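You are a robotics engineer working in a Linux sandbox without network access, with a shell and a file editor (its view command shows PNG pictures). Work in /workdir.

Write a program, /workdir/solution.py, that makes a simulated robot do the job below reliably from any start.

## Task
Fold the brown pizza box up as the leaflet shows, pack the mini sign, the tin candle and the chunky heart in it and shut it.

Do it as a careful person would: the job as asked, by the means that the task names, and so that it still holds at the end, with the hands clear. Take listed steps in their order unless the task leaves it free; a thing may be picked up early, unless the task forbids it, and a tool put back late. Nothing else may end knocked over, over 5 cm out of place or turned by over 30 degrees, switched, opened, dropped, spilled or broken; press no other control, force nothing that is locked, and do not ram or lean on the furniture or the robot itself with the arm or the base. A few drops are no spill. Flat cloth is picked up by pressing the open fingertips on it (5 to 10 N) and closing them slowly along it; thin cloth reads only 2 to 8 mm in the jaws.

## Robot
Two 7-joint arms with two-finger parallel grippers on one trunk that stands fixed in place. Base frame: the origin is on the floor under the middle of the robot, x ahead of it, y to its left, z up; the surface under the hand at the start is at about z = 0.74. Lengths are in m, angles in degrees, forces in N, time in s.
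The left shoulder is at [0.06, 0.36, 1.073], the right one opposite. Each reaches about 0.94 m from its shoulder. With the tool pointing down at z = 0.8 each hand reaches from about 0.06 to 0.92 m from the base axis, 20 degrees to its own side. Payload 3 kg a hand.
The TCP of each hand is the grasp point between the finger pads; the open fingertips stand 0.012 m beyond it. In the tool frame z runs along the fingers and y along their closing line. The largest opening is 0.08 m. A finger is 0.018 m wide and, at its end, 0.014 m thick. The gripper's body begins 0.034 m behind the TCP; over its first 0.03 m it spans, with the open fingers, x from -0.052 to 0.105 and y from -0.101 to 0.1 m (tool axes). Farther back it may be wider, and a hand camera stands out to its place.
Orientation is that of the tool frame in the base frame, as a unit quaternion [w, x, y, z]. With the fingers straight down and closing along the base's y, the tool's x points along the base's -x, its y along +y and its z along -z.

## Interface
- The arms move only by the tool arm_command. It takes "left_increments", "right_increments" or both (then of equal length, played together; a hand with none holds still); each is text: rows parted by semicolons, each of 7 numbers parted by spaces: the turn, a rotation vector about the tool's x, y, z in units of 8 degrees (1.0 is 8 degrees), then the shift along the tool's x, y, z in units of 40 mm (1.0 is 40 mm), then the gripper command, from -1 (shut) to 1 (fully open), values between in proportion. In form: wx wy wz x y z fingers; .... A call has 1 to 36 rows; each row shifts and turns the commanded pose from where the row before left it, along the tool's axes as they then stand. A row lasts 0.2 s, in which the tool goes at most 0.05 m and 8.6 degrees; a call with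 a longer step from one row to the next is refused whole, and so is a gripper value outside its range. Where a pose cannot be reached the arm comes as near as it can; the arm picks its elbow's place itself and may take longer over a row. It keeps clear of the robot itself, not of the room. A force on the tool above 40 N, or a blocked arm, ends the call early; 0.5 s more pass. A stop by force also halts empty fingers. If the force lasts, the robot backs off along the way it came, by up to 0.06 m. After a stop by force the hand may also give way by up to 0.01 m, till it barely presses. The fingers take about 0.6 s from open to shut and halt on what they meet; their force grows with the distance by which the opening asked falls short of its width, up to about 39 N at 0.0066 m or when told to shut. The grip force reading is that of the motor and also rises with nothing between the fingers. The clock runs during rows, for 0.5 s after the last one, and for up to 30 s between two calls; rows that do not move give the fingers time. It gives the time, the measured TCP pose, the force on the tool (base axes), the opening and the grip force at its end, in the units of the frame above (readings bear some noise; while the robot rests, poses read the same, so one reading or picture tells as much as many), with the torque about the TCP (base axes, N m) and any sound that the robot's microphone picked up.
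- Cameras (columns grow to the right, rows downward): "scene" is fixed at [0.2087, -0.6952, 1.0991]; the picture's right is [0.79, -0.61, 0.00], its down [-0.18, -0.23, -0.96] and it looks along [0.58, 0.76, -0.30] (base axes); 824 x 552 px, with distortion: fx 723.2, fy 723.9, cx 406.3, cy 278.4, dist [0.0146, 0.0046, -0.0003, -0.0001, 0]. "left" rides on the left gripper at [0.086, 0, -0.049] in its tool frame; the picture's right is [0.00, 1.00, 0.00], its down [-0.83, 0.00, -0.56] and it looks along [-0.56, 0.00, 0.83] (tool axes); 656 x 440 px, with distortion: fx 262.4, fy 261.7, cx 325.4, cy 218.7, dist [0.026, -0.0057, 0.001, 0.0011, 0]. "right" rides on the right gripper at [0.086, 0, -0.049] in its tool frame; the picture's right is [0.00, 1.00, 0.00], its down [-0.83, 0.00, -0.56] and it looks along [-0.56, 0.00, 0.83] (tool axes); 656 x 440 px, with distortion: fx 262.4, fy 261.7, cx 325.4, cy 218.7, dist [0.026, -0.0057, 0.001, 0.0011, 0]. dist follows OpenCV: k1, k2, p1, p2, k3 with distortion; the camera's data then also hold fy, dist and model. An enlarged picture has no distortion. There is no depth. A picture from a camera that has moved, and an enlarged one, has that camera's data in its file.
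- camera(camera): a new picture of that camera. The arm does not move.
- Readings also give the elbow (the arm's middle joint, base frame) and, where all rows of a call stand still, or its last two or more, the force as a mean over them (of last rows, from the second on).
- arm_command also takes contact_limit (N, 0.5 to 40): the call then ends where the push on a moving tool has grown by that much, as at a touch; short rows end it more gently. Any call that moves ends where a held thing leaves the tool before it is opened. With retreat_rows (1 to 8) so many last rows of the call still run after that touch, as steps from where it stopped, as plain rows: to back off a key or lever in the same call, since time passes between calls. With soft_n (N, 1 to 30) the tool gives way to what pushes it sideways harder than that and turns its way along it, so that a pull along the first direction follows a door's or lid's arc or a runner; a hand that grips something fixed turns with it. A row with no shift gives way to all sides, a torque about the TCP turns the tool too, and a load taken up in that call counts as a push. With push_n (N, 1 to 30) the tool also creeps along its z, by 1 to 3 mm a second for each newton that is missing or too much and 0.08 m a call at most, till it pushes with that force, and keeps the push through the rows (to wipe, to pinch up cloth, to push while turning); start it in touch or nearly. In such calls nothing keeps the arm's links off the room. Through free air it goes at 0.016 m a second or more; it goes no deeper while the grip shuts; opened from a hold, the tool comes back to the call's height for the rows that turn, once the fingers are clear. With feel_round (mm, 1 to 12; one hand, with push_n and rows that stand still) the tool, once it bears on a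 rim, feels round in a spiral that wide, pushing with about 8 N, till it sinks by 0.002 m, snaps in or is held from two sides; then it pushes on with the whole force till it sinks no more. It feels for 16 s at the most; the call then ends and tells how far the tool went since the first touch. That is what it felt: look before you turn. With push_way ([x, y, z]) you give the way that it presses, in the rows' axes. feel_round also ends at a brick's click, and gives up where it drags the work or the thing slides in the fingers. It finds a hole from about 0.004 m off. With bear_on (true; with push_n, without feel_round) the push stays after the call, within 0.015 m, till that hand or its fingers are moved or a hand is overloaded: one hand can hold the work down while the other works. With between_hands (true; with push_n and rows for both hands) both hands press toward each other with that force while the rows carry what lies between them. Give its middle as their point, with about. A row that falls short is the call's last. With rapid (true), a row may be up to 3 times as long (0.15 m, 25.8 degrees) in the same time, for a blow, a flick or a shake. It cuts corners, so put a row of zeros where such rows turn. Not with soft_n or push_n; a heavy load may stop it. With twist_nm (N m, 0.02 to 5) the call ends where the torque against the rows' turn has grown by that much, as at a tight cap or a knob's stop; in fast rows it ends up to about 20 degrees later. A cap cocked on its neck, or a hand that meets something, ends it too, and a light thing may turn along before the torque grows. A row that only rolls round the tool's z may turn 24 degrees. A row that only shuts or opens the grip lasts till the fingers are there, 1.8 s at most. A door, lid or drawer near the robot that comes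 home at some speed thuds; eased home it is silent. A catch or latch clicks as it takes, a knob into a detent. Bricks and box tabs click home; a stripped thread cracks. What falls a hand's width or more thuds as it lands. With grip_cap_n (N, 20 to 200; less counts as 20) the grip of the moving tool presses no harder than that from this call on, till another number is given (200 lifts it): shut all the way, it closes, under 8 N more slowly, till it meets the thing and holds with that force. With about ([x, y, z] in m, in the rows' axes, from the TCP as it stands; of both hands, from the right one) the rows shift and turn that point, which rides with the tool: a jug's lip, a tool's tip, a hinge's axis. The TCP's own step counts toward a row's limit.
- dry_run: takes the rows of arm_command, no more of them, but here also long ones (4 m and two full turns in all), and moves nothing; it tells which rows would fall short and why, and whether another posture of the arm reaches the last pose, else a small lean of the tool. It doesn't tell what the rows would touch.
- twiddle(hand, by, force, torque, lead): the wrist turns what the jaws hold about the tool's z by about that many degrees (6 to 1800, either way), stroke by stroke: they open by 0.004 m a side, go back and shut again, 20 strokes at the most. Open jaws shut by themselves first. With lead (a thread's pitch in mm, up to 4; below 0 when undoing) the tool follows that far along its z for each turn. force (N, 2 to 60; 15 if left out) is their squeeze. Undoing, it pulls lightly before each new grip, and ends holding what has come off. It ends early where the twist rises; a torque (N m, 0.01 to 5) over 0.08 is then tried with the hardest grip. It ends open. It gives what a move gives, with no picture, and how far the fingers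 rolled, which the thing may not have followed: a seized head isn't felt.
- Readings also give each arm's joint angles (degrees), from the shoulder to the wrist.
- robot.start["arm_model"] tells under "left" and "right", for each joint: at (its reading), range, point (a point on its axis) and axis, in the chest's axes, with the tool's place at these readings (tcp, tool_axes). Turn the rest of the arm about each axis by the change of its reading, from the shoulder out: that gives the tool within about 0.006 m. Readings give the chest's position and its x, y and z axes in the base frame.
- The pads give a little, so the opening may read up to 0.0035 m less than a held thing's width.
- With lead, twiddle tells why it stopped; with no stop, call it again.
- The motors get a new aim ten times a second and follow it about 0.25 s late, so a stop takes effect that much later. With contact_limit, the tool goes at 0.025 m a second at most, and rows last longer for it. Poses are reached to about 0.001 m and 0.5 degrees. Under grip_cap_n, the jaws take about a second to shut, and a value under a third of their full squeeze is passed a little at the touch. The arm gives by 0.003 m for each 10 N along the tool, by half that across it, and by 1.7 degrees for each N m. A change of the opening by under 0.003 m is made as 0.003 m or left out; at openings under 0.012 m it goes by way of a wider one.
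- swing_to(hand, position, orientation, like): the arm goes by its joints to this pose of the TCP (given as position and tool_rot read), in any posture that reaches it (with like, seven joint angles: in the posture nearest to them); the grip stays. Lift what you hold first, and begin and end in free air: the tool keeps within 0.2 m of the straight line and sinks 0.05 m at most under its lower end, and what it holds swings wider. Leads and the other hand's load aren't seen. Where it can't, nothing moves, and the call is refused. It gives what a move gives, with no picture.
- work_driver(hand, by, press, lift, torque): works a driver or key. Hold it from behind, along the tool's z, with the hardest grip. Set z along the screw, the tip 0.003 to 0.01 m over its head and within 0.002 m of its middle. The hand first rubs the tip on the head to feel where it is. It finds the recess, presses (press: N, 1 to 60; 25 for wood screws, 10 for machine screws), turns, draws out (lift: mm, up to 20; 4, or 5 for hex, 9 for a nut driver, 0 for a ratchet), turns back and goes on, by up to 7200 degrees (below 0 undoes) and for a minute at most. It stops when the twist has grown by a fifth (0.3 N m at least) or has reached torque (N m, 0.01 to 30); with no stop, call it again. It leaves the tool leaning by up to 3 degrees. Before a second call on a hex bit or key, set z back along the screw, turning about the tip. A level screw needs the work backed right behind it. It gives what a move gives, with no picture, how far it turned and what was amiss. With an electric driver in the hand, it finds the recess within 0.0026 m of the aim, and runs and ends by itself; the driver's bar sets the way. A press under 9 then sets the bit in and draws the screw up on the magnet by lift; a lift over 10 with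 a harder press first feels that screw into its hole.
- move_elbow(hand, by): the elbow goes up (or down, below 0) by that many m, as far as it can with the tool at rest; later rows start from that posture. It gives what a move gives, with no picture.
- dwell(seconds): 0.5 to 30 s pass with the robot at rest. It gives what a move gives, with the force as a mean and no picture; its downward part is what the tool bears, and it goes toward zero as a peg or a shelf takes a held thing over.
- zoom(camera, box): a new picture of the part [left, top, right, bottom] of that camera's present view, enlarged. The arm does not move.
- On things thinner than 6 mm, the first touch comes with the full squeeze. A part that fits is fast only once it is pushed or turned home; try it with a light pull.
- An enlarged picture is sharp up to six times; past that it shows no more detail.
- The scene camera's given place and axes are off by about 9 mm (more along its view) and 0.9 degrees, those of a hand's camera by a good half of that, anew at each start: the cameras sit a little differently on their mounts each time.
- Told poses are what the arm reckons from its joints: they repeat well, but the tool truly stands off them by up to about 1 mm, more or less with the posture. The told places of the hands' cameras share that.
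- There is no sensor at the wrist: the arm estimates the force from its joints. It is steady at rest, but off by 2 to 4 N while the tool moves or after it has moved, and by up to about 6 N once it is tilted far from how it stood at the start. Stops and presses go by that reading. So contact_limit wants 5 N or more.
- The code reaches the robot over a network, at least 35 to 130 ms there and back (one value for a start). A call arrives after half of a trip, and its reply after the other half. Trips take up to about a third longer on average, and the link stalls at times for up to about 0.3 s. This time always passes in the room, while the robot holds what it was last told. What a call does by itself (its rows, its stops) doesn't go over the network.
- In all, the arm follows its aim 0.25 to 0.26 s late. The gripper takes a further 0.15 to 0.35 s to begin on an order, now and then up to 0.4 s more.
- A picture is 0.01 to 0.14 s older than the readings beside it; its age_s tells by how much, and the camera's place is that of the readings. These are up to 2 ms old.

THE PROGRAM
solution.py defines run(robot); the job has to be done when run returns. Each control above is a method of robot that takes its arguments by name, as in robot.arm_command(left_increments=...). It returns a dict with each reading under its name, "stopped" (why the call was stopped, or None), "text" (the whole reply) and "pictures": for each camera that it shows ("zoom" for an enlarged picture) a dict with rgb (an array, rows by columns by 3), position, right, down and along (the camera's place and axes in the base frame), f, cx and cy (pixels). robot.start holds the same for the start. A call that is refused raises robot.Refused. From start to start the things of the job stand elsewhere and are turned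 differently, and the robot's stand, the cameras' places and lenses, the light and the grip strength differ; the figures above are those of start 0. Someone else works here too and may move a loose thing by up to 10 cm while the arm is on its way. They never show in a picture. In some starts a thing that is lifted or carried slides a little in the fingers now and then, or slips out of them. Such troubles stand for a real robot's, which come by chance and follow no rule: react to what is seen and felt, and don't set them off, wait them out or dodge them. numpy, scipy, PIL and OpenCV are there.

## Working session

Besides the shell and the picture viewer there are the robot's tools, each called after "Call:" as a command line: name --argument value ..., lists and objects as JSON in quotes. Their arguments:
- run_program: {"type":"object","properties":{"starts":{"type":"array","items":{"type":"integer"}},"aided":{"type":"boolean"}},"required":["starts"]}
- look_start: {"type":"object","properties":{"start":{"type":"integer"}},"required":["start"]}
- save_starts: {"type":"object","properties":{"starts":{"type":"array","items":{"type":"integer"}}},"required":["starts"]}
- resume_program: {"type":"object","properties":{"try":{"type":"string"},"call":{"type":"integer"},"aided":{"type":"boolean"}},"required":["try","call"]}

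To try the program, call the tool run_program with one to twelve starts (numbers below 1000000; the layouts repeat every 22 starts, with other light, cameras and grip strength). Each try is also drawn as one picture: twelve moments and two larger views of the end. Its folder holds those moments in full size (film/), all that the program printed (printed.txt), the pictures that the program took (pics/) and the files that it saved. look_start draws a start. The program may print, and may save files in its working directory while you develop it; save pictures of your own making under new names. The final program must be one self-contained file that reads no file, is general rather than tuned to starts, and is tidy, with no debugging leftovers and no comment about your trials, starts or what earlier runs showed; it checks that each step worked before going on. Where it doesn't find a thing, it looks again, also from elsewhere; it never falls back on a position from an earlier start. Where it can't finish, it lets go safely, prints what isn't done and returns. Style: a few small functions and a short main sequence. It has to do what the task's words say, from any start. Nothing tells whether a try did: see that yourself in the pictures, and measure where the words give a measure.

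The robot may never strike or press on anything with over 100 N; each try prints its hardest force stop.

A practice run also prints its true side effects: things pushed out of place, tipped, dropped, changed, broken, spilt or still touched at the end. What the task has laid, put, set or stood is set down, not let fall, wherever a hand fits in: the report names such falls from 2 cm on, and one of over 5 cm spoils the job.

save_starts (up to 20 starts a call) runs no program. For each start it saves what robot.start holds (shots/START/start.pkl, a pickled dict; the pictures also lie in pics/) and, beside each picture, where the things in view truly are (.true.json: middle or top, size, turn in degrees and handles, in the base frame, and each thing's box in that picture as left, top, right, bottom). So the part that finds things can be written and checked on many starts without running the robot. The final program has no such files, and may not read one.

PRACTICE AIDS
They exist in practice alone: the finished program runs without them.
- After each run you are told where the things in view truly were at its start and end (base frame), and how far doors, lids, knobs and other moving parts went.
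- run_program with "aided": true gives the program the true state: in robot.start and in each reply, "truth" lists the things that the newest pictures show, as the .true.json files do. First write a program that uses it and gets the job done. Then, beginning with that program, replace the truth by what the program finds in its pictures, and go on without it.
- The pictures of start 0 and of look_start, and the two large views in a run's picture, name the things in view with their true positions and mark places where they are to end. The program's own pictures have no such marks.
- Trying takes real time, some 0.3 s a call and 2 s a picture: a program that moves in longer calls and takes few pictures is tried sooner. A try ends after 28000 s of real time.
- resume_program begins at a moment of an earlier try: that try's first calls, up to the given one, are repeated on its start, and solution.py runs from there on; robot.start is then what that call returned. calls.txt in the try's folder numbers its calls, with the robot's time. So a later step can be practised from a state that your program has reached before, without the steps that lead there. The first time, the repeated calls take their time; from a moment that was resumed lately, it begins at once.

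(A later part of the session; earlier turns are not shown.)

Call:
run_program --starts '[35,22,24,27,29,31,37,36]' --aided true

```text
start 35: the program ran to its end; ended at 1283 s after 616 calls; force stops 2, the hardest at 40 N; side effects: none; picture: runs/154_start35/film.png
truly, at the start (base frame, m): brown pizza box middle [0.676, 0.015, 0.741], turned 149.0 degrees; mini sign middle [0.7, -0.331, 0.751], turned -66.0 degrees; brown pizza box inside top [0.675, 0.013, 0.743], turned 149.0 degrees; tin candle middle [0.948, -0.297, 0.756], turned -77.0 degrees; chunky heart middle [0.757, 0.307, 0.75], turned -155.0 degrees; brown pizza box right front ear middle [0.643, 0.173, 0.741], turned to -0.0 degrees (shut 90.0, open 0.0); brown pizza box right side middle [0.582, 0.072, 0.741], turned to 0.0 degrees (shut 90.0, open 0.0); brown pizza box front wall middle [0.737, 0.114, 0.741], turned to -0.0 degrees (shut 90.0, open 0.0); brown pizza box wall top middle [0.751, 0.137, 0.741], turned to -0.0 degrees (shut 90.0, open 0.0); brown pizza box lid flap middle [0.504, -0.269, 0.741], turned to 0.0 degrees (shut 90.0, open 0.0); brown pizza box right back ear middle [0.522, -0.026, 0.741], turned to 0.0 degrees (shut 90.0, open 0.0); brown pizza box inner wall middle [0.765, 0.16, 0.741], turned to 0.0 degrees (shut 90.0, open 0.0); brown pizza box lid middle [0.559, -0.179, 0.741], turned to 0.0 degrees (shut 90.0, open 0.0); brown pizza box right lid wing middle [0.471, -0.129, 0.741], turned to 0.0 degrees (shut 90.0, open 0.0); brown pizza box back wall middle [0.616, -0.084, 0.741], turned to -0.0 degrees (shut 90.0, open 0.0); brown pizza box left lid wing middle [0.643, -0.234, 0.741], turned to 0.0 degrees (shut 90.0, open 0.0)
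truly, at the end (base frame, m): brown pizza box middle [0.594, 0.018, 0.741], turned 125.0 degrees; brown pizza box lid middle [0.591, 0.015, 0.786], turned to 91.7 degrees (shut 90.0, open 0.0); brown pizza box wall top middle [0.667, 0.069, 0.79], turned to 85.6 degrees (shut 90.0, open 0.0); brown pizza box right lid wing middle [0.545, 0.085, 0.767], turned to 87.7 degrees (shut 90.0, open 0.0); brown pizza box right side middle [0.545, 0.089, 0.766], turned to 89.4 degrees (shut 90.0, open 0.0); brown pizza box right front ear middle [0.634, 0.116, 0.766], turned to 89.6 degrees (shut 90.0, open 0.0); brown pizza box left lid wing middle [0.64, -0.051, 0.767], turned to 87.7 degrees (shut 90.0, open 0.0); brown pizza box left side middle [0.644, -0.053, 0.766], turned to 89.4 degrees (shut 90.0, open 0.0); brown pizza box inner wall middle [0.664, 0.067, 0.766], turned to 93.5 degrees (shut 90.0, open 0.0); brown pizza box lid flap middle [0.659, 0.064, 0.763], turned to 94.6 degrees (shut 90.0, open 0.0); brown pizza box front wall middle [0.67, 0.071, 0.766], turned to 89.4 degrees (shut 90.0, open 0.0); brown pizza box back wall middle [0.52, -0.034, 0.766], turned to 90.5 degrees (shut 90.0, open 0.0); box leaflet middle [1.022, 0.035, 0.873], turned -91.0 degrees
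truly, parts that move: brown pizza box right front ear turns from 90 (shut) to 0 (open) degrees: -0 at the start, -76.7 to 99.8 on the way, 89.6 at the end; brown pizza box right side turns from 90 (shut) to 0 (open) degrees: 0 at the start, -0.2 to 160.5 on the way, 89.4 at the end; brown pizza box front wall turns from 90 (shut) to 0 (open) degrees: -0 at the start, -0 to 91.2 on the way, 89.4 at the end; brown pizza box wall top turns from 90 (shut) to 0 (open) degrees: -0 at the start, -0.1 to 89.1 on the way, 85.6 at the end; brown pizza box lid flap turns from 90 (shut) to 0 (open) degrees: 0 at the start, 0 to 172 on the way, 94.6 at the end; brown pizza box right back ear turns from 90 (shut) to 0 (open) degrees: 0 at the start, -76.7 to 90 on the way, 90 at the end; brown pizza box inner wall turns from 90 (shut) to 0 (open) degrees: 0 at the start, 0 to 110.4 on the way, 93.5 at the end; brown pizza box lid turns from 90 (shut) to 0 (open) degrees: 0 at the start, -0.9 to 91.7 on the way, 91.7 at the end

start 22: the program ran to its end; ended at 797 s after 334 calls; force stops 0; side effects: none; picture: runs/154_start22/film.png
truly, at the start (base frame, m): brown pizza box middle [0.717, 0.069, 0.741], turned 166.0 degrees; mini sign middle [0.622, -0.329, 0.751], turned 2.0 degrees; brown pizza box inside top [0.717, 0.068, 0.743], turned 166.0 degrees; tin candle middle [0.753, -0.321, 0.756], turned -12.0 degrees; chunky heart middle [0.87, 0.33, 0.75], turned -91.0 degrees; brown pizza box right front ear middle [0.639, 0.211, 0.741], turned to -0.0 degrees (shut 90.0, open 0.0); brown pizza box lid flap middle [0.635, -0.252, 0.741], turned to 0.0 degrees (shut 90.0, open 0.0); brown pizza box front wall middle [0.746, 0.182, 0.741],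 turned to -0.0 degrees (shut 90.0, open 0.0); brown pizza box wall top middle [0.753, 0.208, 0.741], turned to -0.0 degrees (shut 90.0, open 0.0); brown pizza box inner wall middle [0.76, 0.234, 0.741], turned to 0.0 degrees (shut 90.0, open 0.0); brown pizza box right side middle [0.61, 0.097, 0.741], turned to 0.0 degrees (shut 90.0, open 0.0); brown pizza box right lid wing middle [0.563, -0.128, 0.741], turned to 0.0 degrees (shut 90.0, open 0.0); brown pizza box lid middle [0.661, -0.15, 0.741], turned to 0.0 degrees (shut 90.0, open 0.0); brown pizza box left lid wing middle [0.758, -0.178, 0.741], turned to 0.0 degrees (shut 90.0, open 0.0); brown pizza box left front ear middle [0.853, 0.156, 0.741], turned to -0.0 degrees (shut 90.0, open 0.0); brown pizza box right back ear middle [0.582, -0.015, 0.741], turned to 0.0 degrees (shut 90.0, open 0.0)
truly, at the end (base frame, m): brown pizza box middle [0.654, 0.096, 0.741], turned -180.0 degrees; mini sign middle [0.618, -0.36, 0.751], turned 1.0 degrees; brown pizza box inside top [0.654, 0.094, 0.743], turned -180.0 degrees; tin candle middle [0.761, -0.322, 0.756], turned -13.0 degrees; chunky heart middle [0.87, 0.33, 0.75], turned -91.0 degrees; brown pizza box right lid wing middle [0.56, -0.086, 0.838], turned to 46.9 degrees (shut 90.0, open 0.0); brown pizza box lid flap middle [0.655, -0.145, 0.914], turned to 47.5 degrees (shut 90.0, open 0.0); brown pizza box wall top middle [0.653, 0.185, 0.79], turned to 86.6 degrees (shut 90.0, open 0.0); brown pizza box inner wall middle [0.654, 0.181, 0.766], turned to 92.5 degrees (shut 90.0, open 0.0); brown pizza box front wall middle [0.653, 0.188, 0.766], turned to 89.4 degrees (shut 90.0, open 0.0); brown pizza box lid middle [0.655, -0.094, 0.827], turned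 to 29.2 degrees (shut 90.0, open 0.0); brown pizza box left side middle [0.741, 0.097, 0.766], turned to 89.1 degrees (shut 90.0, open 0.0); brown pizza box right side middle [0.567, 0.096, 0.766], turned to 89.1 degrees (shut 90.0, open 0.0); brown pizza box right back ear middle [0.594, 0.006, 0.766], turned to 86.7 degrees (shut 90.0, open 0.0); brown pizza box left lid wing middle [0.75, -0.085, 0.838], turned to 47.0 degrees (shut 90.0, open 0.0); brown pizza box back wall middle [0.654, -0.018, 0.751], turned to 22.1 degrees (shut 90.0, open 0.0)
truly, parts that move: brown pizza box right front ear turns from 90 (shut) to 0 (open) degrees: -0 at the start, -75.3 to 99.9 on the way, 89.6 at the end; brown pizza box lid flap turns from 90 (shut) to 0 (open) degrees: 0 at the start, 0 to 172 on the way, 47.5 at the end; brown pizza box front wall turns from 90 (shut) to 0 (open) degrees: -0 at the start, -0.1 to 91.2 on the way, 89.4 at the end; brown pizza box wall top turns from 90 (shut) to 0 (open) degrees: -0 at the start, -0 to 89 on the way, 86.6 at the end; brown pizza box inner wall turns from 90 (shut) to 0 (open) degrees: 0 at the start, 0 to 115.1 on the way, 92.5 at the end; brown pizza box right side turns from 90 (shut) to 0 (open) degrees: 0 at the start, -0.2 to 160.1 on the way, 89.1 at the end; brown pizza box right lid wing turns from 90 (shut) to 0 (open) degrees: 0 at the start, -0.3 to 94.2 on the way, 46.9 at the end; brown pizza box lid turns from 90 (shut) to 0 (open) degrees: 0 at the start, -1.6 to 53 on the way, 29.2 at the end
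Not done: fold the lid and the back wall, pack the items, shut the lid ("raise back" did not work).

start 24: the program ran to its end; ended at 936 s after 403 calls; force stops 1, the hardest at 40 N; side effects: none; picture: runs/154_start24/film.png
truly, at the start (base frame, m): brown pizza box middle [0.71, 0.164, 0.741], turned 165.0 degrees; mini sign middle [0.58, -0.241, 0.751], turned -24.0 degrees; brown pizza box inside top [0.709, 0.162, 0.743], turned 165.0 degrees; tin candle middle [0.815, -0.269, 0.756], turned 53.0 degrees; chunky heart middle [0.875, 0.364, 0.75], turned 29.0 degrees; brown pizza box lid flap middle [0.625, -0.158, 0.741], turned to 0.0 degrees (shut 90.0, open 0.0); brown pizza box right front ear middle [0.633, 0.305, 0.741], turned to -0.0 degrees (shut 90.0, open 0.0); brown pizza box right lid wing middle [0.554, -0.033, 0.741], turned to 0.0 degrees (shut 90.0, open 0.0); brown pizza box lid middle [0.652, -0.055, 0.741], turned to 0.0 degrees (shut 90.0, open 0.0); brown pizza box right side middle [0.603, 0.192, 0.741], turned to 0.0 degrees (shut 90.0, open 0.0); brown pizza box front wall middle [0.739, 0.276, 0.741], turned to -0.0 degrees (shut 90.0, open 0.0); brown pizza box wall top middle [0.746, 0.302, 0.741], turned to -0.0 degrees (shut 90.0, open 0.0); brown pizza box inner wall middle [0.753, 0.328, 0.741], turned to 0.0 degrees (shut 90.0, open 0.0); brown pizza box left lid wing middle [0.749, -0.084, 0.741], turned to 0.0 degrees (shut 90.0, open 0.0); brown pizza box right back ear middle [0.574, 0.08, 0.741], turned to 0.0 degrees (shut 90.0, open 0.0); brown pizza box left front ear middle [0.846, 0.249, 0.741], turned to -0.0 degrees (shut 90.0, open 0.0)
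truly, at the end (base frame, m): brown pizza box middle [0.585, 0.008, 0.741], turned 121.0 degrees; brown pizza box lid middle [0.581, 0.006, 0.786], turned to 91.7 degrees (shut 90.0, open 0.0); brown pizza box wall top middle [0.661, 0.053, 0.79], turned to 84.7 degrees (shut 90.0, open 0.0); brown pizza box right lid wing middle [0.541, 0.078, 0.767], turned to 87.7 degrees (shut 90.0, open 0.0); brown pizza box right side middle [0.54, 0.083, 0.766], turned to 89.4 degrees (shut 90.0, open 0.0); brown pizza box left lid wing middle [0.625, -0.064, 0.767], turned to 87.7 degrees (shut 90.0, open 0.0); brown pizza box left side middle [0.629, -0.066, 0.766], turned to 89.4 degrees (shut 90.0, open 0.0); brown pizza box inner wall middle [0.657, 0.051, 0.766], turned to 94.4 degrees (shut 90.0, open 0.0); brown pizza box lid flap middle [0.653, 0.049, 0.763], turned to 94.5 degrees (shut 90.0, open 0.0); brown pizza box front wall middle [0.664, 0.055, 0.766], turned to 89.4 degrees (shut 90.0, open 0.0); brown pizza box right back ear middle [0.478, 0.015, 0.766], turned to 90.0 degrees (shut 90.0, open 0.0); brown pizza box left back ear middle [0.539, -0.088, 0.766], turned to 90.0 degrees (shut 90.0, open 0.0); brown pizza box back wall middle [0.506, -0.038, 0.766], turned to 90.5 degrees (shut 90.0, open 0.0); box leaflet middle [0.989, -0.049, 0.873], turned -93.0 degrees; tea towel middle [0.658, -0.507, 0.757], its own corners [[0.784, -0.505, 0.742], [0.689, -0.497, 0.741], [0.535, -0.575, 0.741], [0.607, -0.465, 0.755]], 19% lying open
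truly, parts that move: brown pizza box lid flap turns from 90 (shut) to 0 (open) degrees: 0 at the start, 0 to 172 on the way, 94.5 at the end; brown pizza box right front ear turns from 90 (shut) to 0 (open) degrees: -0 at the start, -74.6 to 99.7 on the way, 89.6 at the end; brown pizza box right lid wing turns from 90 (shut) to 0 (open) degrees: 0 at the start, -0.3 to 93.1 on the way, 87.7 at the end; brown pizza box lid turns from 90 (shut) to 0 (open) degrees: 0 at the start, -1.1 to 91.7 on the way, 91.7 at the end; brown pizza box right side turns from 90 (shut) to 0 (open) degrees: 0 at the start, -0.2 to 159.8 on the way, 89.4 at the end; brown pizza box front wall turns from 90 (shut) to 0 (open) degrees: -0 at the start, -0 to 91.7 on the way, 89.4 at the end; brown pizza box wall top turns from 90 (shut) to 0 (open) degrees: -0 at the start, -0 to 89.4 on the way, 84.7 at the end; brown pizza box inner wall turns from 90 (shut) to 0 (open) degrees: 0 at the start, 0 to 118.7 on the way, 94.4 at the end

start 27: the program ran to its end; ended at 872 s after 371 calls; force stops 0; side effects: none; picture: runs/154_start27/film.png
truly, at the start (base frame, m): brown pizza box middle [0.674, -0.013, 0.741], turned -171.0 degrees; mini sign middle [0.636, -0.451, 0.751], turned -148.0 degrees; brown pizza box inside top [0.674, -0.015, 0.743], turned -171.0 degrees; tin candle middle [0.804, -0.434, 0.756], turned -43.0 degrees; chunky heart middle [0.719, 0.238, 0.75], turned 158.0 degrees; brown pizza box right front ear middle [0.546, 0.086, 0.741], turned to -0.0 degrees (shut 90.0, open 0.0); brown pizza box inner wall middle [0.648, 0.155, 0.741], turned to 0.0 degrees (shut 90.0, open 0.0); brown pizza box wall top middle [0.652, 0.128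, 0.741], turned to -0.0 degrees (shut 90.0, open 0.0); brown pizza box front wall middle [0.656, 0.101, 0.741], turned to -0.0 degrees (shut 90.0, open 0.0); brown pizza box right side middle [0.564, -0.03, 0.741], turned to -0.0 degrees (shut 90.0, open 0.0); brown pizza box right lid wing middle [0.609, -0.255, 0.741], turned to 0.0 degrees (shut 90.0, open 0.0); brown pizza box right back ear middle [0.582, -0.144, 0.741], turned to 0.0 degrees (shut 90.0, open 0.0); brown pizza box left front ear middle [0.765, 0.12, 0.741], turned to -0.0 degrees (shut 90.0, open 0.0); brown pizza box lid middle [0.708, -0.237, 0.741], turned to 0.0 degrees (shut 90.0, open 0.0); brown pizza box lid flap middle [0.725, -0.342, 0.741], turned to 0.0 degrees (shut 90.0, open 0.0); brown pizza box left side middle [0.783, 0.004, 0.741], turned to 0.0 degrees (shut 90.0, open 0.0)
truly, at the end (base frame, m): brown pizza box middle [0.625, 0.038, 0.741], turned 121.0 degrees; brown pizza box lid middle [0.62, 0.035, 0.791], turned to 89.5 degrees (shut 90.0, open 0.0); brown pizza box lid flap middle [0.71, 0.09, 0.797], turned to -12.4 degrees (shut 90.0, open 0.0); brown pizza box wall top middle [0.7, 0.084, 0.79], turned to 84.6 degrees (shut 90.0, open 0.0); brown pizza box right lid wing middle [0.58, 0.108, 0.772], turned to 87.6 degrees (shut 90.0, open 0.0); brown pizza box right side middle [0.579, 0.112, 0.766], turned to 89.1 degrees (shut 90.0, open 0.0); brown pizza box left lid wing middle [0.666, -0.034, 0.772], turned to 87.6 degrees (shut 90.0, open 0.0); brown pizza box left side middle [0.67, -0.036, 0.766], turned to 89.1 degrees (shut 90.0, open 0.0); brown pizza box inner wall middle [0.697, 0.082, 0.766], turned to 94.5 degrees (shut 90.0, open 0.0); brown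 pizza box front wall middle [0.703, 0.086, 0.766], turned to 89.4 degrees (shut 90.0, open 0.0); brown pizza box back wall middle [0.546, -0.01, 0.766], turned to 89.6 degrees (shut 90.0, open 0.0); box leaflet middle [0.984, -0.027, 0.873], turned -89.0 degrees
truly, parts that move: brown pizza box right front ear turns from 90 (shut) to 0 (open) degrees: -0 at the start, -75.1 to 100 on the way, 89.6 at the end; brown pizza box inner wall turns from 90 (shut) to 0 (open) degrees: 0 at the start, 0 to 116.1 on the way, 94.5 at the end; brown pizza box wall top turns from 90 (shut) to 0 (open) degrees: -0 at the start, -0 to 88.6 on the way, 84.6 at the end; brown pizza box front wall turns from 90 (shut) to 0 (open) degrees: -0 at the start, -0 to 91.4 on the way, 89.4 at the end; brown pizza box right side turns from 90 (shut) to 0 (open) degrees: -0 at the start, -0 to 160 on the way, 89.1 at the end; brown pizza box right lid wing turns from 90 (shut) to 0 (open) degrees: 0 at the start, 0 to 95.3 on the way, 87.6 at the end; brown pizza box right back ear turns from 90 (shut) to 0 (open) degrees: 0 at the start, -75.1 to 89.6 on the way, 89.6 at the end; brown pizza box left front ear turns from 90 (shut) to 0 (open) degrees: -0 at the start, -73.7 to 97.7 on the way, 89.6 at the end

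start 29: the program ran to its end; ended at 735 s after 308 calls; force stops 0; side effects: none; picture: runs/154_start29/film.png
truly, at the start (base frame, m): brown pizza box middle [0.677, 0.002, 0.741], turned -175.0 degrees; mini sign middle [0.704, -0.484, 0.751], turned -45.0 degrees; brown pizza box inside top [0.677, 0.0, 0.743], turned -175.0 degrees; tin candle middle [0.903, -0.381, 0.756], turned -3.0 degrees; chunky heart middle [0.797, 0.251, 0.75], turned -23.0 degrees; brown pizza box inner wall middle [0.662, 0.171, 0.741], turned to 0.0 degrees (shut 90.0, open 0.0); brown pizza box wall top middle [0.665, 0.145, 0.741], turned to -0.0 degrees (shut 90.0, open 0.0); brown pizza box front wall middle [0.667, 0.117, 0.741], turned to -0.0 degrees (shut 90.0, open 0.0); brown pizza box right front ear middle [0.557, 0.109, 0.741], turned to -0.0 degrees (shut 90.0, open 0.0); brown pizza box left front ear middle [0.777, 0.129, 0.741], turned to -0.0 degrees (shut 90.0, open 0.0); brown pizza box right side middle [0.567, -0.008, 0.741], turned to 0.0 degrees (shut 90.0, open 0.0); brown pizza box left side middle [0.788, 0.012, 0.741], turned to 0.0 degrees (shut 90.0, open 0.0); brown pizza box back wall middle [0.688, -0.113, 0.741], turned to -0.0 degrees (shut 90.0, open 0.0); brown pizza box right back ear middle [0.577, -0.123, 0.741], turned to 0.0 degrees (shut 90.0, open 0.0); brown pizza box left back ear middle [0.798, -0.103, 0.741], turned to 0.0 degrees (shut 90.0, open 0.0)
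truly, at the end (base frame, m): brown pizza box middle [0.652, 0.09, 0.741], turned -179.0 degrees; mini sign middle [0.704, -0.484, 0.751], turned -45.0 degrees; brown pizza box inside top [0.652, 0.088, 0.743], turned -179.0 degrees; tin candle middle [0.903, -0.381, 0.756], turned -3.0 degrees; chunky heart middle [0.833, 0.296, 0.75], turned -25.0 degrees; brown pizza box right lid wing middle [0.56, -0.092, 0.836], turned to 45.8 degrees (shut 90.0, open 0.0); brown pizza box lid flap middle [0.656, -0.148, 0.914], turned to 46.8 degrees (shut 90.0, open 0.0); brown pizza box wall top middle [0.651, 0.178, 0.79], turned to 87.6 degrees (shut 90.0, open 0.0); brown pizza box inner wall middle [0.651, 0.175, 0.766], turned to 91.5 degrees (shut 90.0, open 0.0); brown pizza box front wall middle [0.651, 0.182, 0.766], turned to 89.4 degrees (shut 90.0, open 0.0); brown pizza box lid middle [0.655, -0.099, 0.826], turned to 34.8 degrees (shut 90.0, open 0.0); brown pizza box right side middle [0.565, 0.089, 0.766], turned to 89.1 degrees (shut 90.0, open 0.0); brown pizza box left side middle [0.739, 0.091, 0.766], turned to 89.1 degrees (shut 90.0, open 0.0); brown pizza box right back ear middle [0.594, -0.001, 0.766], turned to 86.9 degrees (shut 90.0, open 0.0); brown pizza box left back ear middle [0.714, 0.001, 0.766], turned to 86.4 degrees (shut 90.0, open 0.0); brown pizza box left lid wing middle [0.749, -0.088, 0.837], turned to 51.0 degrees (shut 90.0, open 0.0)
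truly, parts that move: brown pizza box inner wall turns from 90 (shut) to 0 (open) degrees: 0 at the start, 0 to 109.3 on the way, 91.5 at the end; brown pizza box wall top turns from 90 (shut) to 0 (open) degrees: -0 at the start, -0 to 89.3 on the way, 87.6 at the end; brown pizza box front wall turns from 90 (shut) to 0 (open) degrees: -0 at the start, -0 to 91.6 on the way, 89.4 at the end; brown pizza box right front ear turns from 90 (shut) to 0 (open) degrees: -0 at the start, -74.5 to 99.1 on the way, 89.6 at the end; brown pizza box left front ear turns from 90 (shut) to 0 (open) degrees: -0 at the start, -75.7 to 99.3 on the way, 89.6 at the end; brown pizza box right side turns from 90 (shut) to 0 (open) degrees: 0 at the start, 0 to 159.8 on the way, 89.1 at the end; brown pizza box left side turns from 90 (shut) to 0 (open) degrees: 0 at the start, 0 to 160.2 on the way, 89.1 at the end; brown pizza box back wall turns from 90 (shut) to 0 (open) degrees: -0 at the start, -0.5 to 22.7 on the way, 18.5 at the end
Not done: fold the lid and the back wall, pack the items, shut the lid ("raise back" did not work).

start 31: the program ran to its end; ended at 970 s after 417 calls; force stops 1, the hardest at 40 N; side effects: none; picture: runs/154_start31/film.png
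truly, at the start (base frame, m): brown pizza box middle [0.656, 0.148, 0.741], turned -168.0 degrees; mini sign middle [0.626, -0.231, 0.751], turned 38.0 degrees; brown pizza box inside top [0.657, 0.146, 0.743], turned -168.0 degrees; tin candle middle [0.899, -0.216, 0.756], turned -74.0 degrees; chunky heart middle [0.753, 0.411, 0.75], turned 79.0 degrees; brown pizza box right lid wing middle [0.606, -0.097, 0.741], turned to 0.0 degrees (shut 90.0, open 0.0); brown pizza box inner wall middle [0.621, 0.314, 0.742], turned to 0.0 degrees (shut 90.0, open 0.0); brown pizza box wall top middle [0.626, 0.288, 0.742], turned to -0.0 degrees (shut 90.0, open 0.0); brown pizza box right front ear middle [0.524, 0.24, 0.741], turned to 0.0 degrees (shut 90.0, open 0.0); brown pizza box front wall middle [0.632, 0.261, 0.741], turned to 0.0 degrees (shut 90.0, open 0.0); brown pizza box lid flap middle [0.726, -0.177, 0.741], turned to 0.0 degrees (shut 90.0, open 0.0); brown pizza box lid middle [0.704, -0.073, 0.741], turned to -0.0 degrees (shut 90.0, open 0.0); brown pizza box left front ear middle [0.74, 0.286, 0.742], turned to 0.0 degrees (shut 90.0, open 0.0); tea towel middle [0.608, -0.457, 0.757], its own corners [[0.734, -0.455, 0.742], [0.639, -0.447, 0.741], [0.485, -0.525, 0.741], [0.557, -0.415, 0.755]], 19% lying open; brown pizza box right back ear middle [0.573, 0.012, 0.741], turned to 0.0 degrees (shut 90.0, open 0.0); brown pizza box right side middle [0.548, 0.125, 0.741], turned to 0.0 degrees (shut 90.0, open 0.0)
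truly, at the end (base frame, m): brown pizza box middle [0.532, -0.03, 0.741], turned 120.0 degrees; brown pizza box inside top [0.53, -0.031, 0.743], turned 120.0 degrees; brown pizza box lid middle [0.528, -0.033, 0.786], turned to 91.7 degrees (shut 90.0, open 0.0); brown pizza box wall top middle [0.608, 0.014, 0.79], turned to 83.5 degrees (shut 90.0, open 0.0); brown pizza box right lid wing middle [0.488, 0.04, 0.767], turned to 87.7 degrees (shut 90.0, open 0.0); brown pizza box right side middle [0.488, 0.044, 0.766], turned to 89.4 degrees (shut 90.0, open 0.0); brown pizza box right front ear middle [0.579, 0.064, 0.766], turned to 89.6 degrees (shut 90.0, open 0.0); brown pizza box left lid wing middle [0.572, -0.103, 0.767], turned to 87.7 degrees (shut 90.0, open 0.0); brown pizza box left side middle [0.576, -0.105, 0.766], turned to 89.4 degrees (shut 90.0, open 0.0); brown pizza box inner wall middle [0.605, 0.012, 0.767], turned to 95.6 degrees (shut 90.0, open 0.0); brown pizza box lid flap middle [0.6, 0.01, 0.763], turned to 94.9 degrees (shut 90.0, open 0.0); brown pizza box front wall middle [0.611, 0.016, 0.766], turned to 89.4 degrees (shut 90.0, open 0.0); brown pizza box back wall middle [0.453, -0.077, 0.766], turned to 90.5 degrees (shut 90.0, open 0.0); tea towel middle [0.608, -0.457, 0.757], its own corners [[0.734, -0.455, 0.742], [0.639, -0.447, 0.741], [0.485, -0.525, 0.741], [0.557, -0.415, 0.755]], 19% lying open
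truly, parts that move: brown pizza box right lid wing turns from 90 (shut) to 0 (open) degrees: 0 at the start, 0 to 95.9 on the way, 87.7 at the end; brown pizza box inner wall turns from 90 (shut) to 0 (open) degrees: 0 at the start, 0 to 118.7 on the way, 95.6 at the end; brown pizza box wall top turns from 90 (shut) to 0 (open) degrees: -0 at the start, -0 to 88.3 on the way, 83.5 at the end; brown pizza box right front ear turns from 90 (shut) to 0 (open) degrees: 0 at the start, -75.2 to 99.1 on the way, 89.6 at the end; brown pizza box front wall turns from 90 (shut) to 0 (open) degrees: 0 at the start, -0.1 to 91.7 on the way, 89.4 at the end; brown pizza box lid flap turns from 90 (shut) to 0 (open) degrees: 0 at the start, 0 to 172 on the way, 94.9 at the end; brown pizza box lid turns from 90 (shut) to 0 (open) degrees: -0 at the start, -1.3 to 91.7 on the way, 91.7 at the end; brown pizza box left front ear turns from 90 (shut) to 0 (open) degrees: 0 at the start, -76.7 to 101.1 on the way, 89.6 at the end

start 37: the program ran to its end; ended at 897 s after 385 calls; force stops 0; side effects: none; picture: runs/154_start37/film.png
truly, at the start (base frame, m): brown pizza box middle [0.679, 0.094, 0.741], turned 175.0 degrees; mini sign middle [0.866, -0.297, 0.751], turned 38.0 degrees; brown pizza box inside top [0.679, 0.093, 0.743], turned 175.0 degrees; tin candle middle [0.505, -0.264, 0.756], turned 85.0 degrees; chunky heart middle [0.629, 0.358, 0.75], turned 23.0 degrees; brown pizza box right lid wing middle [0.557, -0.125, 0.741], turned to 0.0 degrees (shut 90.0, open 0.0); brown pizza box right front ear middle [0.58, 0.221, 0.741], turned to -0.0 degrees (shut 90.0, open 0.0); brown pizza box right side middle [0.569, 0.105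, 0.741], turned to 0.0 degrees (shut 90.0, open 0.0); brown pizza box lid flap middle [0.648, -0.237, 0.741], turned to 0.0 degrees (shut 90.0, open 0.0); brown pizza box lid middle [0.658, -0.131, 0.741], turned to 0.0 degrees (shut 90.0, open 0.0); brown pizza box right back ear middle [0.558, -0.01, 0.741], turned to 0.0 degrees (shut 90.0, open 0.0); brown pizza box front wall middle [0.69, 0.21, 0.741], turned to -0.0 degrees (shut 90.0, open 0.0); brown pizza box wall top middle [0.693, 0.237, 0.741], turned to -0.0 degrees (shut 90.0, open 0.0); brown pizza box inner wall middle [0.695, 0.264, 0.741], turned to 0.0 degrees (shut 90.0, open 0.0); brown pizza box back wall middle [0.668, -0.021, 0.741], turned to -0.0 degrees (shut 90.0, open 0.0); brown pizza box left lid wing middle [0.758, -0.144, 0.741], turned to 0.0 degrees (shut 90.0, open 0.0)
truly, at the end (base frame, m): brown pizza box middle [0.533, -0.029, 0.741], turned 121.0 degrees; brown pizza box inside top [0.532, -0.03, 0.743], turned 121.0 degrees; brown pizza box lid middle [0.529, -0.032, 0.786], turned to 91.7 degrees (shut 90.0, open 0.0); brown pizza box wall top middle [0.609, 0.016, 0.79], turned to 85.8 degrees (shut 90.0, open 0.0); brown pizza box right lid wing middle [0.489, 0.041, 0.767], turned to 87.7 degrees (shut 90.0, open 0.0); brown pizza box right side middle [0.489, 0.045, 0.766], turned to 89.4 degrees (shut 90.0, open 0.0); brown pizza box right front ear middle [0.58, 0.065, 0.766], turned to 89.6 degrees (shut 90.0, open 0.0); brown pizza box left lid wing middle [0.574, -0.101, 0.767], turned to 87.7 degrees (shut 90.0, open 0.0); brown pizza box left side middle [0.578, -0.104, 0.766], turned to 89.4 degrees (shut 90.0, open 0.0); brown pizza box inner wall middle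 [0.606, 0.014, 0.766], turned to 93.3 degrees (shut 90.0, open 0.0); brown pizza box lid flap middle [0.602, 0.011, 0.763], turned to 94.1 degrees (shut 90.0, open 0.0); brown pizza box front wall middle [0.612, 0.018, 0.766], turned to 89.4 degrees (shut 90.0, open 0.0); brown pizza box back wall middle [0.455, -0.076, 0.766], turned to 90.5 degrees (shut 90.0, open 0.0); box leaflet middle [0.924, -0.012, 0.873], turned -97.0 degrees; tea towel middle [0.608, -0.557, 0.757], its own corners [[0.734, -0.555, 0.742], [0.639, -0.547, 0.741], [0.485, -0.625, 0.741], [0.557, -0.516, 0.755]], 19% lying open
truly, parts that move: brown pizza box right lid wing turns from 90 (shut) to 0 (open) degrees: 0 at the start, 0 to 93.9 on the way, 87.7 at the end; brown pizza box right front ear turns from 90 (shut) to 0 (open) degrees: -0 at the start, -74.8 to 99.2 on the way, 89.6 at the end; brown pizza box right side turns from 90 (shut) to 0 (open) degrees: 0 at the start, -0.3 to 159.9 on the way, 89.4 at the end; brown pizza box lid flap turns from 90 (shut) to 0 (open) degrees: 0 at the start, 0 to 172 on the way, 94.1 at the end; brown pizza box lid turns from 90 (shut) to 0 (open) degrees: 0 at the start, -0.9 to 91.7 on the way, 91.7 at the end; brown pizza box right back ear turns from 90 (shut) to 0 (open) degrees: 0 at the start, -74.7 to 90 on the way, 90 at the end; brown pizza box front wall turns from 90 (shut) to 0 (open) degrees: -0 at the start, -0 to 91.6 on the way, 89.4 at the end; brown pizza box wall top turns from 90 (shut) to 0 (open) degrees: -0 at the start, -0 to 89.5 on the way, 85.8 at the end

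start 36: the program ran to its end; ended at 857 s after 377 calls; force stops 0; side effects: none; picture: runs/154_start36/film.png
truly, at the start (base frame, m): brown pizza box middle [0.695, 0.056, 0.741], turned 176.0 degrees; mini sign middle [0.637, -0.411, 0.751], turned 47.0 degrees; brown pizza box inside top [0.695, 0.054, 0.743], turned 176.0 degrees; tin candle middle [0.736, -0.363, 0.756], turned -15.0 degrees; chunky heart middle [0.905, 0.314, 0.75], turned 3.0 degrees; brown pizza box lid flap middle [0.671, -0.275, 0.741], turned to 0.0 degrees (shut 90.0, open 0.0); brown pizza box right lid wing middle [0.578, -0.166, 0.741], turned to 0.0 degrees (shut 90.0, open 0.0); brown pizza box lid middle [0.679, -0.17, 0.741], turned to 0.0 degrees (shut 90.0, open 0.0); brown pizza box right front ear middle [0.593, 0.181, 0.741], turned to -0.0 degrees (shut 90.0, open 0.0); brown pizza box right side middle [0.585, 0.064, 0.741], turned to 0.0 degrees (shut 90.0, open 0.0); brown pizza box right back ear middle [0.577, -0.051, 0.741], turned to 0.0 degrees (shut 90.0, open 0.0); brown pizza box left lid wing middle [0.779, -0.18, 0.741], turned to 0.0 degrees (shut 90.0, open 0.0); brown pizza box front wall middle [0.703, 0.172, 0.741], turned to -0.0 degrees (shut 90.0, open 0.0); brown pizza box back wall middle [0.687, -0.059, 0.741], turned to -0.0 degrees (shut 90.0, open 0.0); brown pizza box wall top middle [0.705, 0.199, 0.741], turned to -0.0 degrees (shut 90.0, open 0.0); brown pizza box inner wall middle [0.707, 0.226, 0.741], turned to 0.0 degrees (shut 90.0, open 0.0)
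truly, at the end (base frame, m): brown pizza box middle [0.624, 0.036, 0.741], turned 122.0 degrees; mini sign middle [0.629, 0.07, 0.754], turned 31.0 degrees; brown pizza box lid middle [0.62, 0.033, 0.791], turned to 89.5 degrees (shut 90.0, open 0.0); brown pizza box lid flap middle [0.709, 0.089, 0.796], turned to -12.5 degrees (shut 90.0, open 0.0); brown pizza box wall top middle [0.699, 0.082, 0.79], turned to 86.5 degrees (shut 90.0, open 0.0); brown pizza box right lid wing middle [0.579, 0.105, 0.772], turned to 87.6 degrees (shut 90.0, open 0.0); brown pizza box right side middle [0.578, 0.109, 0.766], turned to 89.1 degrees (shut 90.0, open 0.0); brown pizza box left lid wing middle [0.666, -0.036, 0.772], turned to 87.6 degrees (shut 90.0, open 0.0); brown pizza box inner wall middle [0.696, 0.08, 0.766], turned to 92.6 degrees (shut 90.0, open 0.0); brown pizza box left side middle [0.67, -0.038, 0.766], turned to 89.1 degrees (shut 90.0, open 0.0); brown pizza box front wall middle [0.702, 0.084, 0.766], turned to 89.4 degrees (shut 90.0, open 0.0); brown pizza box right back ear middle [0.518, 0.04, 0.766], turned to 89.6 degrees (shut 90.0, open 0.0); brown pizza box back wall middle [0.546, -0.013, 0.766], turned to 89.6 degrees (shut 90.0, open 0.0); box leaflet middle [1.052, 0.041, 0.873], turned -96.0 degrees
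truly, parts that move: brown pizza box lid flap turns from 90 (shut) to 0 (open) degrees: 0 at the start, -74.9 to 172 on the way, -12.5 at the end; brown pizza box right lid wing turns from 90 (shut) to 0 (open) degrees: 0 at the start, 0 to 95 on the way, 87.6 at the end; brown pizza box lid turns from 90 (shut) to 0 (open) degrees: 0 at the start, -1.5 to 89.7 on the way, 89.5 at the end; brown pizza box right front ear turns from 90 (shut) to 0 (open) degrees: -0 at the start, -73.8 to 99.6 on the way, 89.6 at the end; brown pizza box right side turns from 90 (shut) to 0 (open) degrees: 0 at the start, 0 to 159.6 on the way, 89.1 at the end; brown pizza box right back ear turns from 90 (shut) to 0 (open) degrees: 0 at the start, -73.8 to 89.8 on the way, 89.6 at the end; brown pizza box left lid wing turns from 90 (shut) to 0 (open) degrees: 0 at the start, 0 to 102.2 on the way, 87.6 at the end; brown pizza box front wall turns from 90 (shut) to 0 (open) degrees: -0 at the start, -0 to 91.4 on the way, 89.4 at the end
```

```bash
cd /workdir; python3 dev/sm.py 154; grep -n -A40 "lift_lid" runs/154_start22/log.txt | cut -c1-220 | head -70
```

```text
154_start22 {8 sign right G h 181 0 0 r67} low0.4 {25 candle right G h 240 0 0 r47} low-0.3 d@40 [43 nothing was felt under left hand] AGAIN:drag@48 su@59 ffs@69 bb fns@94 ffe@109 cf@125 bbb rf@154 fbe@180 ffw@196 bb fnw@219 ff@233 bb ERR@257[-0.5  2.8 -0.4] ll@257 rb@272 AGAIN:raise_back@286 AGAIN:raise_back@301 AGAIN:raise_back@316 | END  bw=21() lid=30(29) Not done: fold the lid and the back wall, pack the items, shut the lid ("raise back" did not work).
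154_start24 {8 sign right G h 154 0 0 r156} low-0.1 d@23 su@34 AGAIN:square_up@44 ffs@54 bb fns@79 ffe@94 cf@110 bbb rf@139 fbe@165 [177 row 1 (left hand):  passed its limit at 40 N ] ffw@181 bbb fnw@211 ff@225 bb ll@249 rb@264 st@278 {294 sign right G h 195 0 0 r45} low1.4 {313 candle right G h 225 0 0 r46} low-1.7 {332 heart left G h 208 -16 0 r94} low0.4 {352 heart left G h 208 0 0 r128} low-0.9 tw@370 pl@385 | END  lid=90(92) bw=93() fw=88(88) nw=88(88) 
154_start27 {8 heart left G h 158 0 0 r147} low-0.7 d@24 [27 nothing was felt under left hand] FITFAIL@32 AGAIN:drag@32 su@43 ffs@52 bb fns@77 ffe@91 cf@107 bbb rf@136 fbe@162 ffw@178 bb fnw@201 ff@215 bb ll@238 rb@253 st@267 {283 sign right G h 212 0 0 r92} low-1.0 {302 candle right G h 240 0 0 r167} low-0.5 {321 heart left G h 139 0 0 r55} low0.7 tw@338 pl@353 | END  lid=89(90) bw=90() fw=88(88) nw=88(88) 
154_start29 {9 heart left G h 155 0 0 r144} low0.5 d@24 su@35 ffs@44 bb fns@69 ffe@84 cf@100 bbb rf@129 fbe@154 ffw@171 bb fnw@194 ff@208 bb ll@231 rb@246 AGAIN:raise_back@261 AGAIN:raise_back@276 AGAIN:raise_back@291 | END  bw=17() lid=36(35) Not done: fold the lid and the back wall, pack the items, shut the lid ("raise back" did not work).
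154_start31 {8 sign right G h 218 0 0 r181} low-0.2 d@23 AGAIN:drag@34 su@46 ffs@55 bb fns@80 ffe@95 cf@111 bbb rf@140 fbe@166 ffw@182 bb fnw@205 ff@219 b [234 row 3 (right hand):  passed its limit at 40 N ] AGAIN:fold_flap@240 bb ll@263 rb@278 st@292 {308 sign right G h 196 0 0 r83} low-0.4 {327 candle right G h 210 -24 0 r56} low-1.2 {347 candle right G h 240 0 0 r106} low0.2 {367 heart left G h 80 0 0 r34} low-0.4 tw@384 pl@399 | END  lid=91(92) bw=90() fw=88(88) nw=88(88) 
154_start35 {8 sign right G h 294 0 0 r122} low0.5 {25 heart left G h 206 0 0 r124} low0.1 d@40 su@51 d@62 ffs@73 bb fns@98 ffe@113 cf@129 bbb rf@158 fbe@182 ffw@198 bb fnw@221 ff@235 [244 row 4 (right hand):  passed its limit at 40 N ] AGAIN:fold_flap@250 bb ll@273 rb@288 st@303 {319 sign right G h 273 0 0 r113} [326 row 9 (right hand): held thing left tool] search@334 {339 sign right G h 272 0 0 r152} [346 row 13 (right hand): held thing left tool] {354 sign right S h 250 0 0 r10} low0.3 search@374 {379 sign right G h 248 0 0 r28} [386 row 9 (right hand): held thing left tool] search@401 {406 sign right T h 320 0 0 r23} {419 sign right T h 324 0 0 r29} {432 sign right G h 404 46 0 r12} low0.2 {454 sign right G h 262 0 0 r28} [461 row 4 (right hand): held thing left tool] search@469 {474 sign right G h 264 0 0 r28} low-0.5 {493 candle right T h 360 45 0 r36} {506 candle right G h 210 -16 0 r90} low0.3 {526 candle right G h 240 0 0 r117} low-0.3 {546 heart left G h 207 0 0 r99} [553 row 10 (left hand): held thing left tool] search@562 {567 heart left G h 52 0 0 r112} low-0.5 tw@584 ANG@599:fw=39(87) pl@599 | END  lid=87(92) bw=92() fw=88(88) nw=88(88) 
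154_start36 d@6 su@17 ffs@27 bbb fns@59 ffe@74 cf@90 bbb rf@119 fbe@144 ffw@161 bb fnw@184 ff@198 bb ll@222 rb@237 st@252 {268 sign right G h 226 0 0 r47} low3.1 {287 candle right G h 240 0 0 r196} low0.0 {306 heart left G h 180 -24 0 r74} low1.6 {326 heart left G h 181 0 0 r125} low0.2 tw@344 pl@359 | END  lid=89(90) bw=90() fw=88(88) nw=88(88) 
154_start37 {8 candle right G h 240 0 0 r216} low-0.6 d@23 su@34 ffs@45 bb fns@70 ffe@85 ANG@101:ffe=56(73) cf@101 bbb ANG@130:wt=9(27) rf@130 ERR@155[ 1.2 -2.7 -0.5] fbe@155 ffw@171 bb fnw@194 ff@208 bb ll@231 rb@246 st@260 {276 sign right G h 216 -24 5 r13} low1.8 {296 sign right G h 216 0 0 r30} low-0.2 {315 candle right G h 240 0 0 r38} low0.1 {334 heart left G h 206 0 0 r181} low-0.4 tw@352 ANG@367:fw=42(87) pl@367 | END  lid=90(92) bw=90() fw=88(88) nw=88(88) 
61:257/599s lift_lid
62-272/636s  look [650.6  97.4   0.2] err [-0.1  1.3 -0.4] bw=16() lid=-2(-1)
63-272/636s raise_back
64-286/674s  look [652.1  96.7   0.3] err [-0.1  0.1 -0.2] bw=24() lid=25(25)
65-286/674s raise_back
66-301/712s  look [652.6  96.6   0.2] err [-0.1 -0.1 -0.1] bw=24() lid=27(26)
67-301/712s raise_back
68-316/752s  look [653.5  96.9   0.2] err [ 0.1  0.6 -0.1] bw=22() lid=30(28)
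69-316/752s raise_back
70-332/793s  look [654.   96.8   0.2] err [ 0.4  0.4 -0.2] bw=21() lid=30(29)
```

```bash
cd /workdir; for s in 27 36 35 24 37; do echo == $s; grep -A8 "lift_lid" runs/154_start$s/log.txt | cut -c1-220; grep -A12 "tuck_wings" runs/154_start$s/log.txt | cut -c1-220; done; cat dev/tr.py; diff dev_141/d_steps.py dev/d_steps.py
```

```text
== 27
238/571s lift_lid
253/609s  look [653.1  37.8   0.9] err [ 0.4  0.1 -0.1] bw=17() lid=-3(-1)
253/609s raise_back
267/648s  look [654.   38.2   1.2] err [0.6 0.6 0.2] bw=37() lid=18(17)
267/648s slide_tray
281/681s  look [633.6  45.7 -59.5] err [ 0.5  0.3 -0.1] 
283/686s   grip mini sign right G h 212 0 0 room 92
286/690s   sight mini sign True [ 636.9 -448.8   33. ] err [0.9 2.2 1. ]
289/695s   held 49.6
338/797s tuck_wings
353/835s  look [636.1  45.4 -59.1] err [ 0.4  1.2 -0.3] lid=69(71) bw=90() fw=86(87) nw=88(87)
353/835s press_lid
369/868s  look [626.   39.  -59.3] err [ 1.   0.9 -0.7] lid=89(90) bw=90() fw=88(88) nw=88(88)
== 36
222/527s lift_lid
237/563s  look [650.5  90.9   0.4] err [-0.2 -0.5 -0.6] bw=18() lid=-3(-1)
237/563s raise_back
252/600s  look [652.1  91.9   0.8] err [0.4 0.8 0.2] bw=38() lid=18(16)
252/600s slide_tray
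266/632s  look [632.3  44.1 -59.9] err [ 0.3  0.1 -0.2] 
268/637s   grip mini sign right G h 226 0 0 room 47
271/641s   sight mini sign True [ 636.2 -410.3   46.5] err [-0.8  0.7 -0.5]
274/647s   held 49.4
344/780s tuck_wings
359/818s  look [634.9  42.7 -59.2] err [ 0.5 -0.3 -0.2] lid=72(72) bw=89() fw=86(87) nw=88(87)
359/818s press_lid
375/852s  look [624.7  35.9 -59.1] err [ 0.4  0.2 -0.9] lid=89(90) bw=90() fw=88(88) nw=88(88)
== 35
273/636s lift_lid
288/673s  look [601.2 103.1   1.1] err [-0.1  1.  -0.2] bw=18() lid=-3(-1)
288/673s raise_back
303/711s  look [602.  101.7   1.5] err [ 0.2 -0.2  0.2] bw=38() lid=17(16)
303/711s slide_tray
317/744s  look [585.    9.7 -59.6] err [ 0.3 -0.3  0.3] 
319/749s   grip mini sign right G h 273 0 0 room 113
322/753s   sight mini sign True [ 713.8 -343.5   93. ] err [-0.2  2.5  0. ]
325/759s   held 49.6
584/1209s tuck_wings
599/1247s  look [592.2  17.4 -55.4] err [-0.6  0.5 -0.2] lid=69(70) bw=92() fw=39(87) nw=88(87)
599/1247s press_lid
614/1278s  look [593.9  18.9 -55.4] err [-0.3  0.8 -0.4] lid=87(92) bw=92() fw=88(88) nw=88(88)
== 24
249/593s lift_lid
264/630s  look [597.3 129.6  -0.3] err [-1.  -0.3 -0.3] bw=17() lid=-4(-1)
264/630s raise_back
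278/668s  look [599.  130.9  -0.1] err [ 0.3  1.1 -0. ] bw=36() lid=19(16)
278/668s slide_tray
292/700s  look [579.9   6.9 -60.3] err [ 0.2  0.7 -0.5] 
294/705s   grip mini sign right G h 195 0 0 room 45
297/710s   sight mini sign True [ 719.7 -304.3   15. ] err [-1.3  1.7  0. ]
300/717s   held 49.1
370/859s tuck_wings
385/898s  look [584.2   8.6 -60.3] err [ 0.   0.6 -0.4] lid=74(74) bw=89() fw=86(87) nw=87(87)
385/898s press_lid
401/931s  look [584.3   9.2 -60.9] err [-0.3  1.  -1.7] lid=90(92) bw=93() fw=88(88) nw=88(88)
== 37
231/552s lift_lid
246/589s  look [543.6  91.    0.6] err [-0.7 -0.1 -0.1] bw=19() lid=-4(-1)
246/589s raise_back
260/628s  look [544.7  92.    0.4] err [-0.   1.1 -0.2] bw=38() lid=18(17)
260/628s slide_tray
274/661s  look [529.4 -31.5 -59.5] err [ 0.5 -0.6  0.5] 
276/666s   grip mini sign right G h 216 -24 5 room 13
279/672s   sight mini sign True [ 867.8 -294.4   36. ] err [ 1.8  2.6 -2. ]
282/678s   held 50.2
352/819s tuck_wings
367/859s  look [531.6 -29.8 -59.8] err [-0.4  0.3 -0.1] lid=74(73) bw=89() fw=42(87) nw=88(87)
367/859s press_lid
383/893s  look [533.2 -28.5 -59.5] err [ 0.2  0.7 -0.2] lid=90(92) bw=90() fw=88(88) nw=88(88)
import sys,pickle,numpy as np
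np.set_printoptions(precision=0,suppress=True,linewidth=220)
def load(run):
    f=open('/workdir/runs/%s/trace.pkl'%run,'rb'); out=[]
    while 1:
        try: out.append(pickle.load(f))
        except EOFError: return out
if __name__=='__main__':
  a,b=int(sys.argv[2]),int(sys.argv[3]); v=sys.argv[4] if len(sys.argv)>4 else ''
  for n,where,kw,r in load(sys.argv[1]):
    if a<=n<=b:
        hs=''.join(h[0] for h in ('left','right') if h+'_increments' in kw)
        print(n,' '.join(where.split()[-2:]),hs,max([len(x.split(';')) for k,x in kw.items() if 'incr' in k]+[0]),[k for k in kw if 'incr' not in k],
              *['%s %s F%s w%.0f'%(h[0].upper(),np.array(r[h+'_position'])*1000-(0,0,740),np.array(r[h+'_wrist_force']),r[h+'_width']*1000) for h in ('left','right')], (r['stopped'] or '')[:130])
        if 'j' in v: print('     ',*[np.array(r[h+'_joint angles']) for h in ('left','right')])
        if 't' in v: print(r['text'])
```

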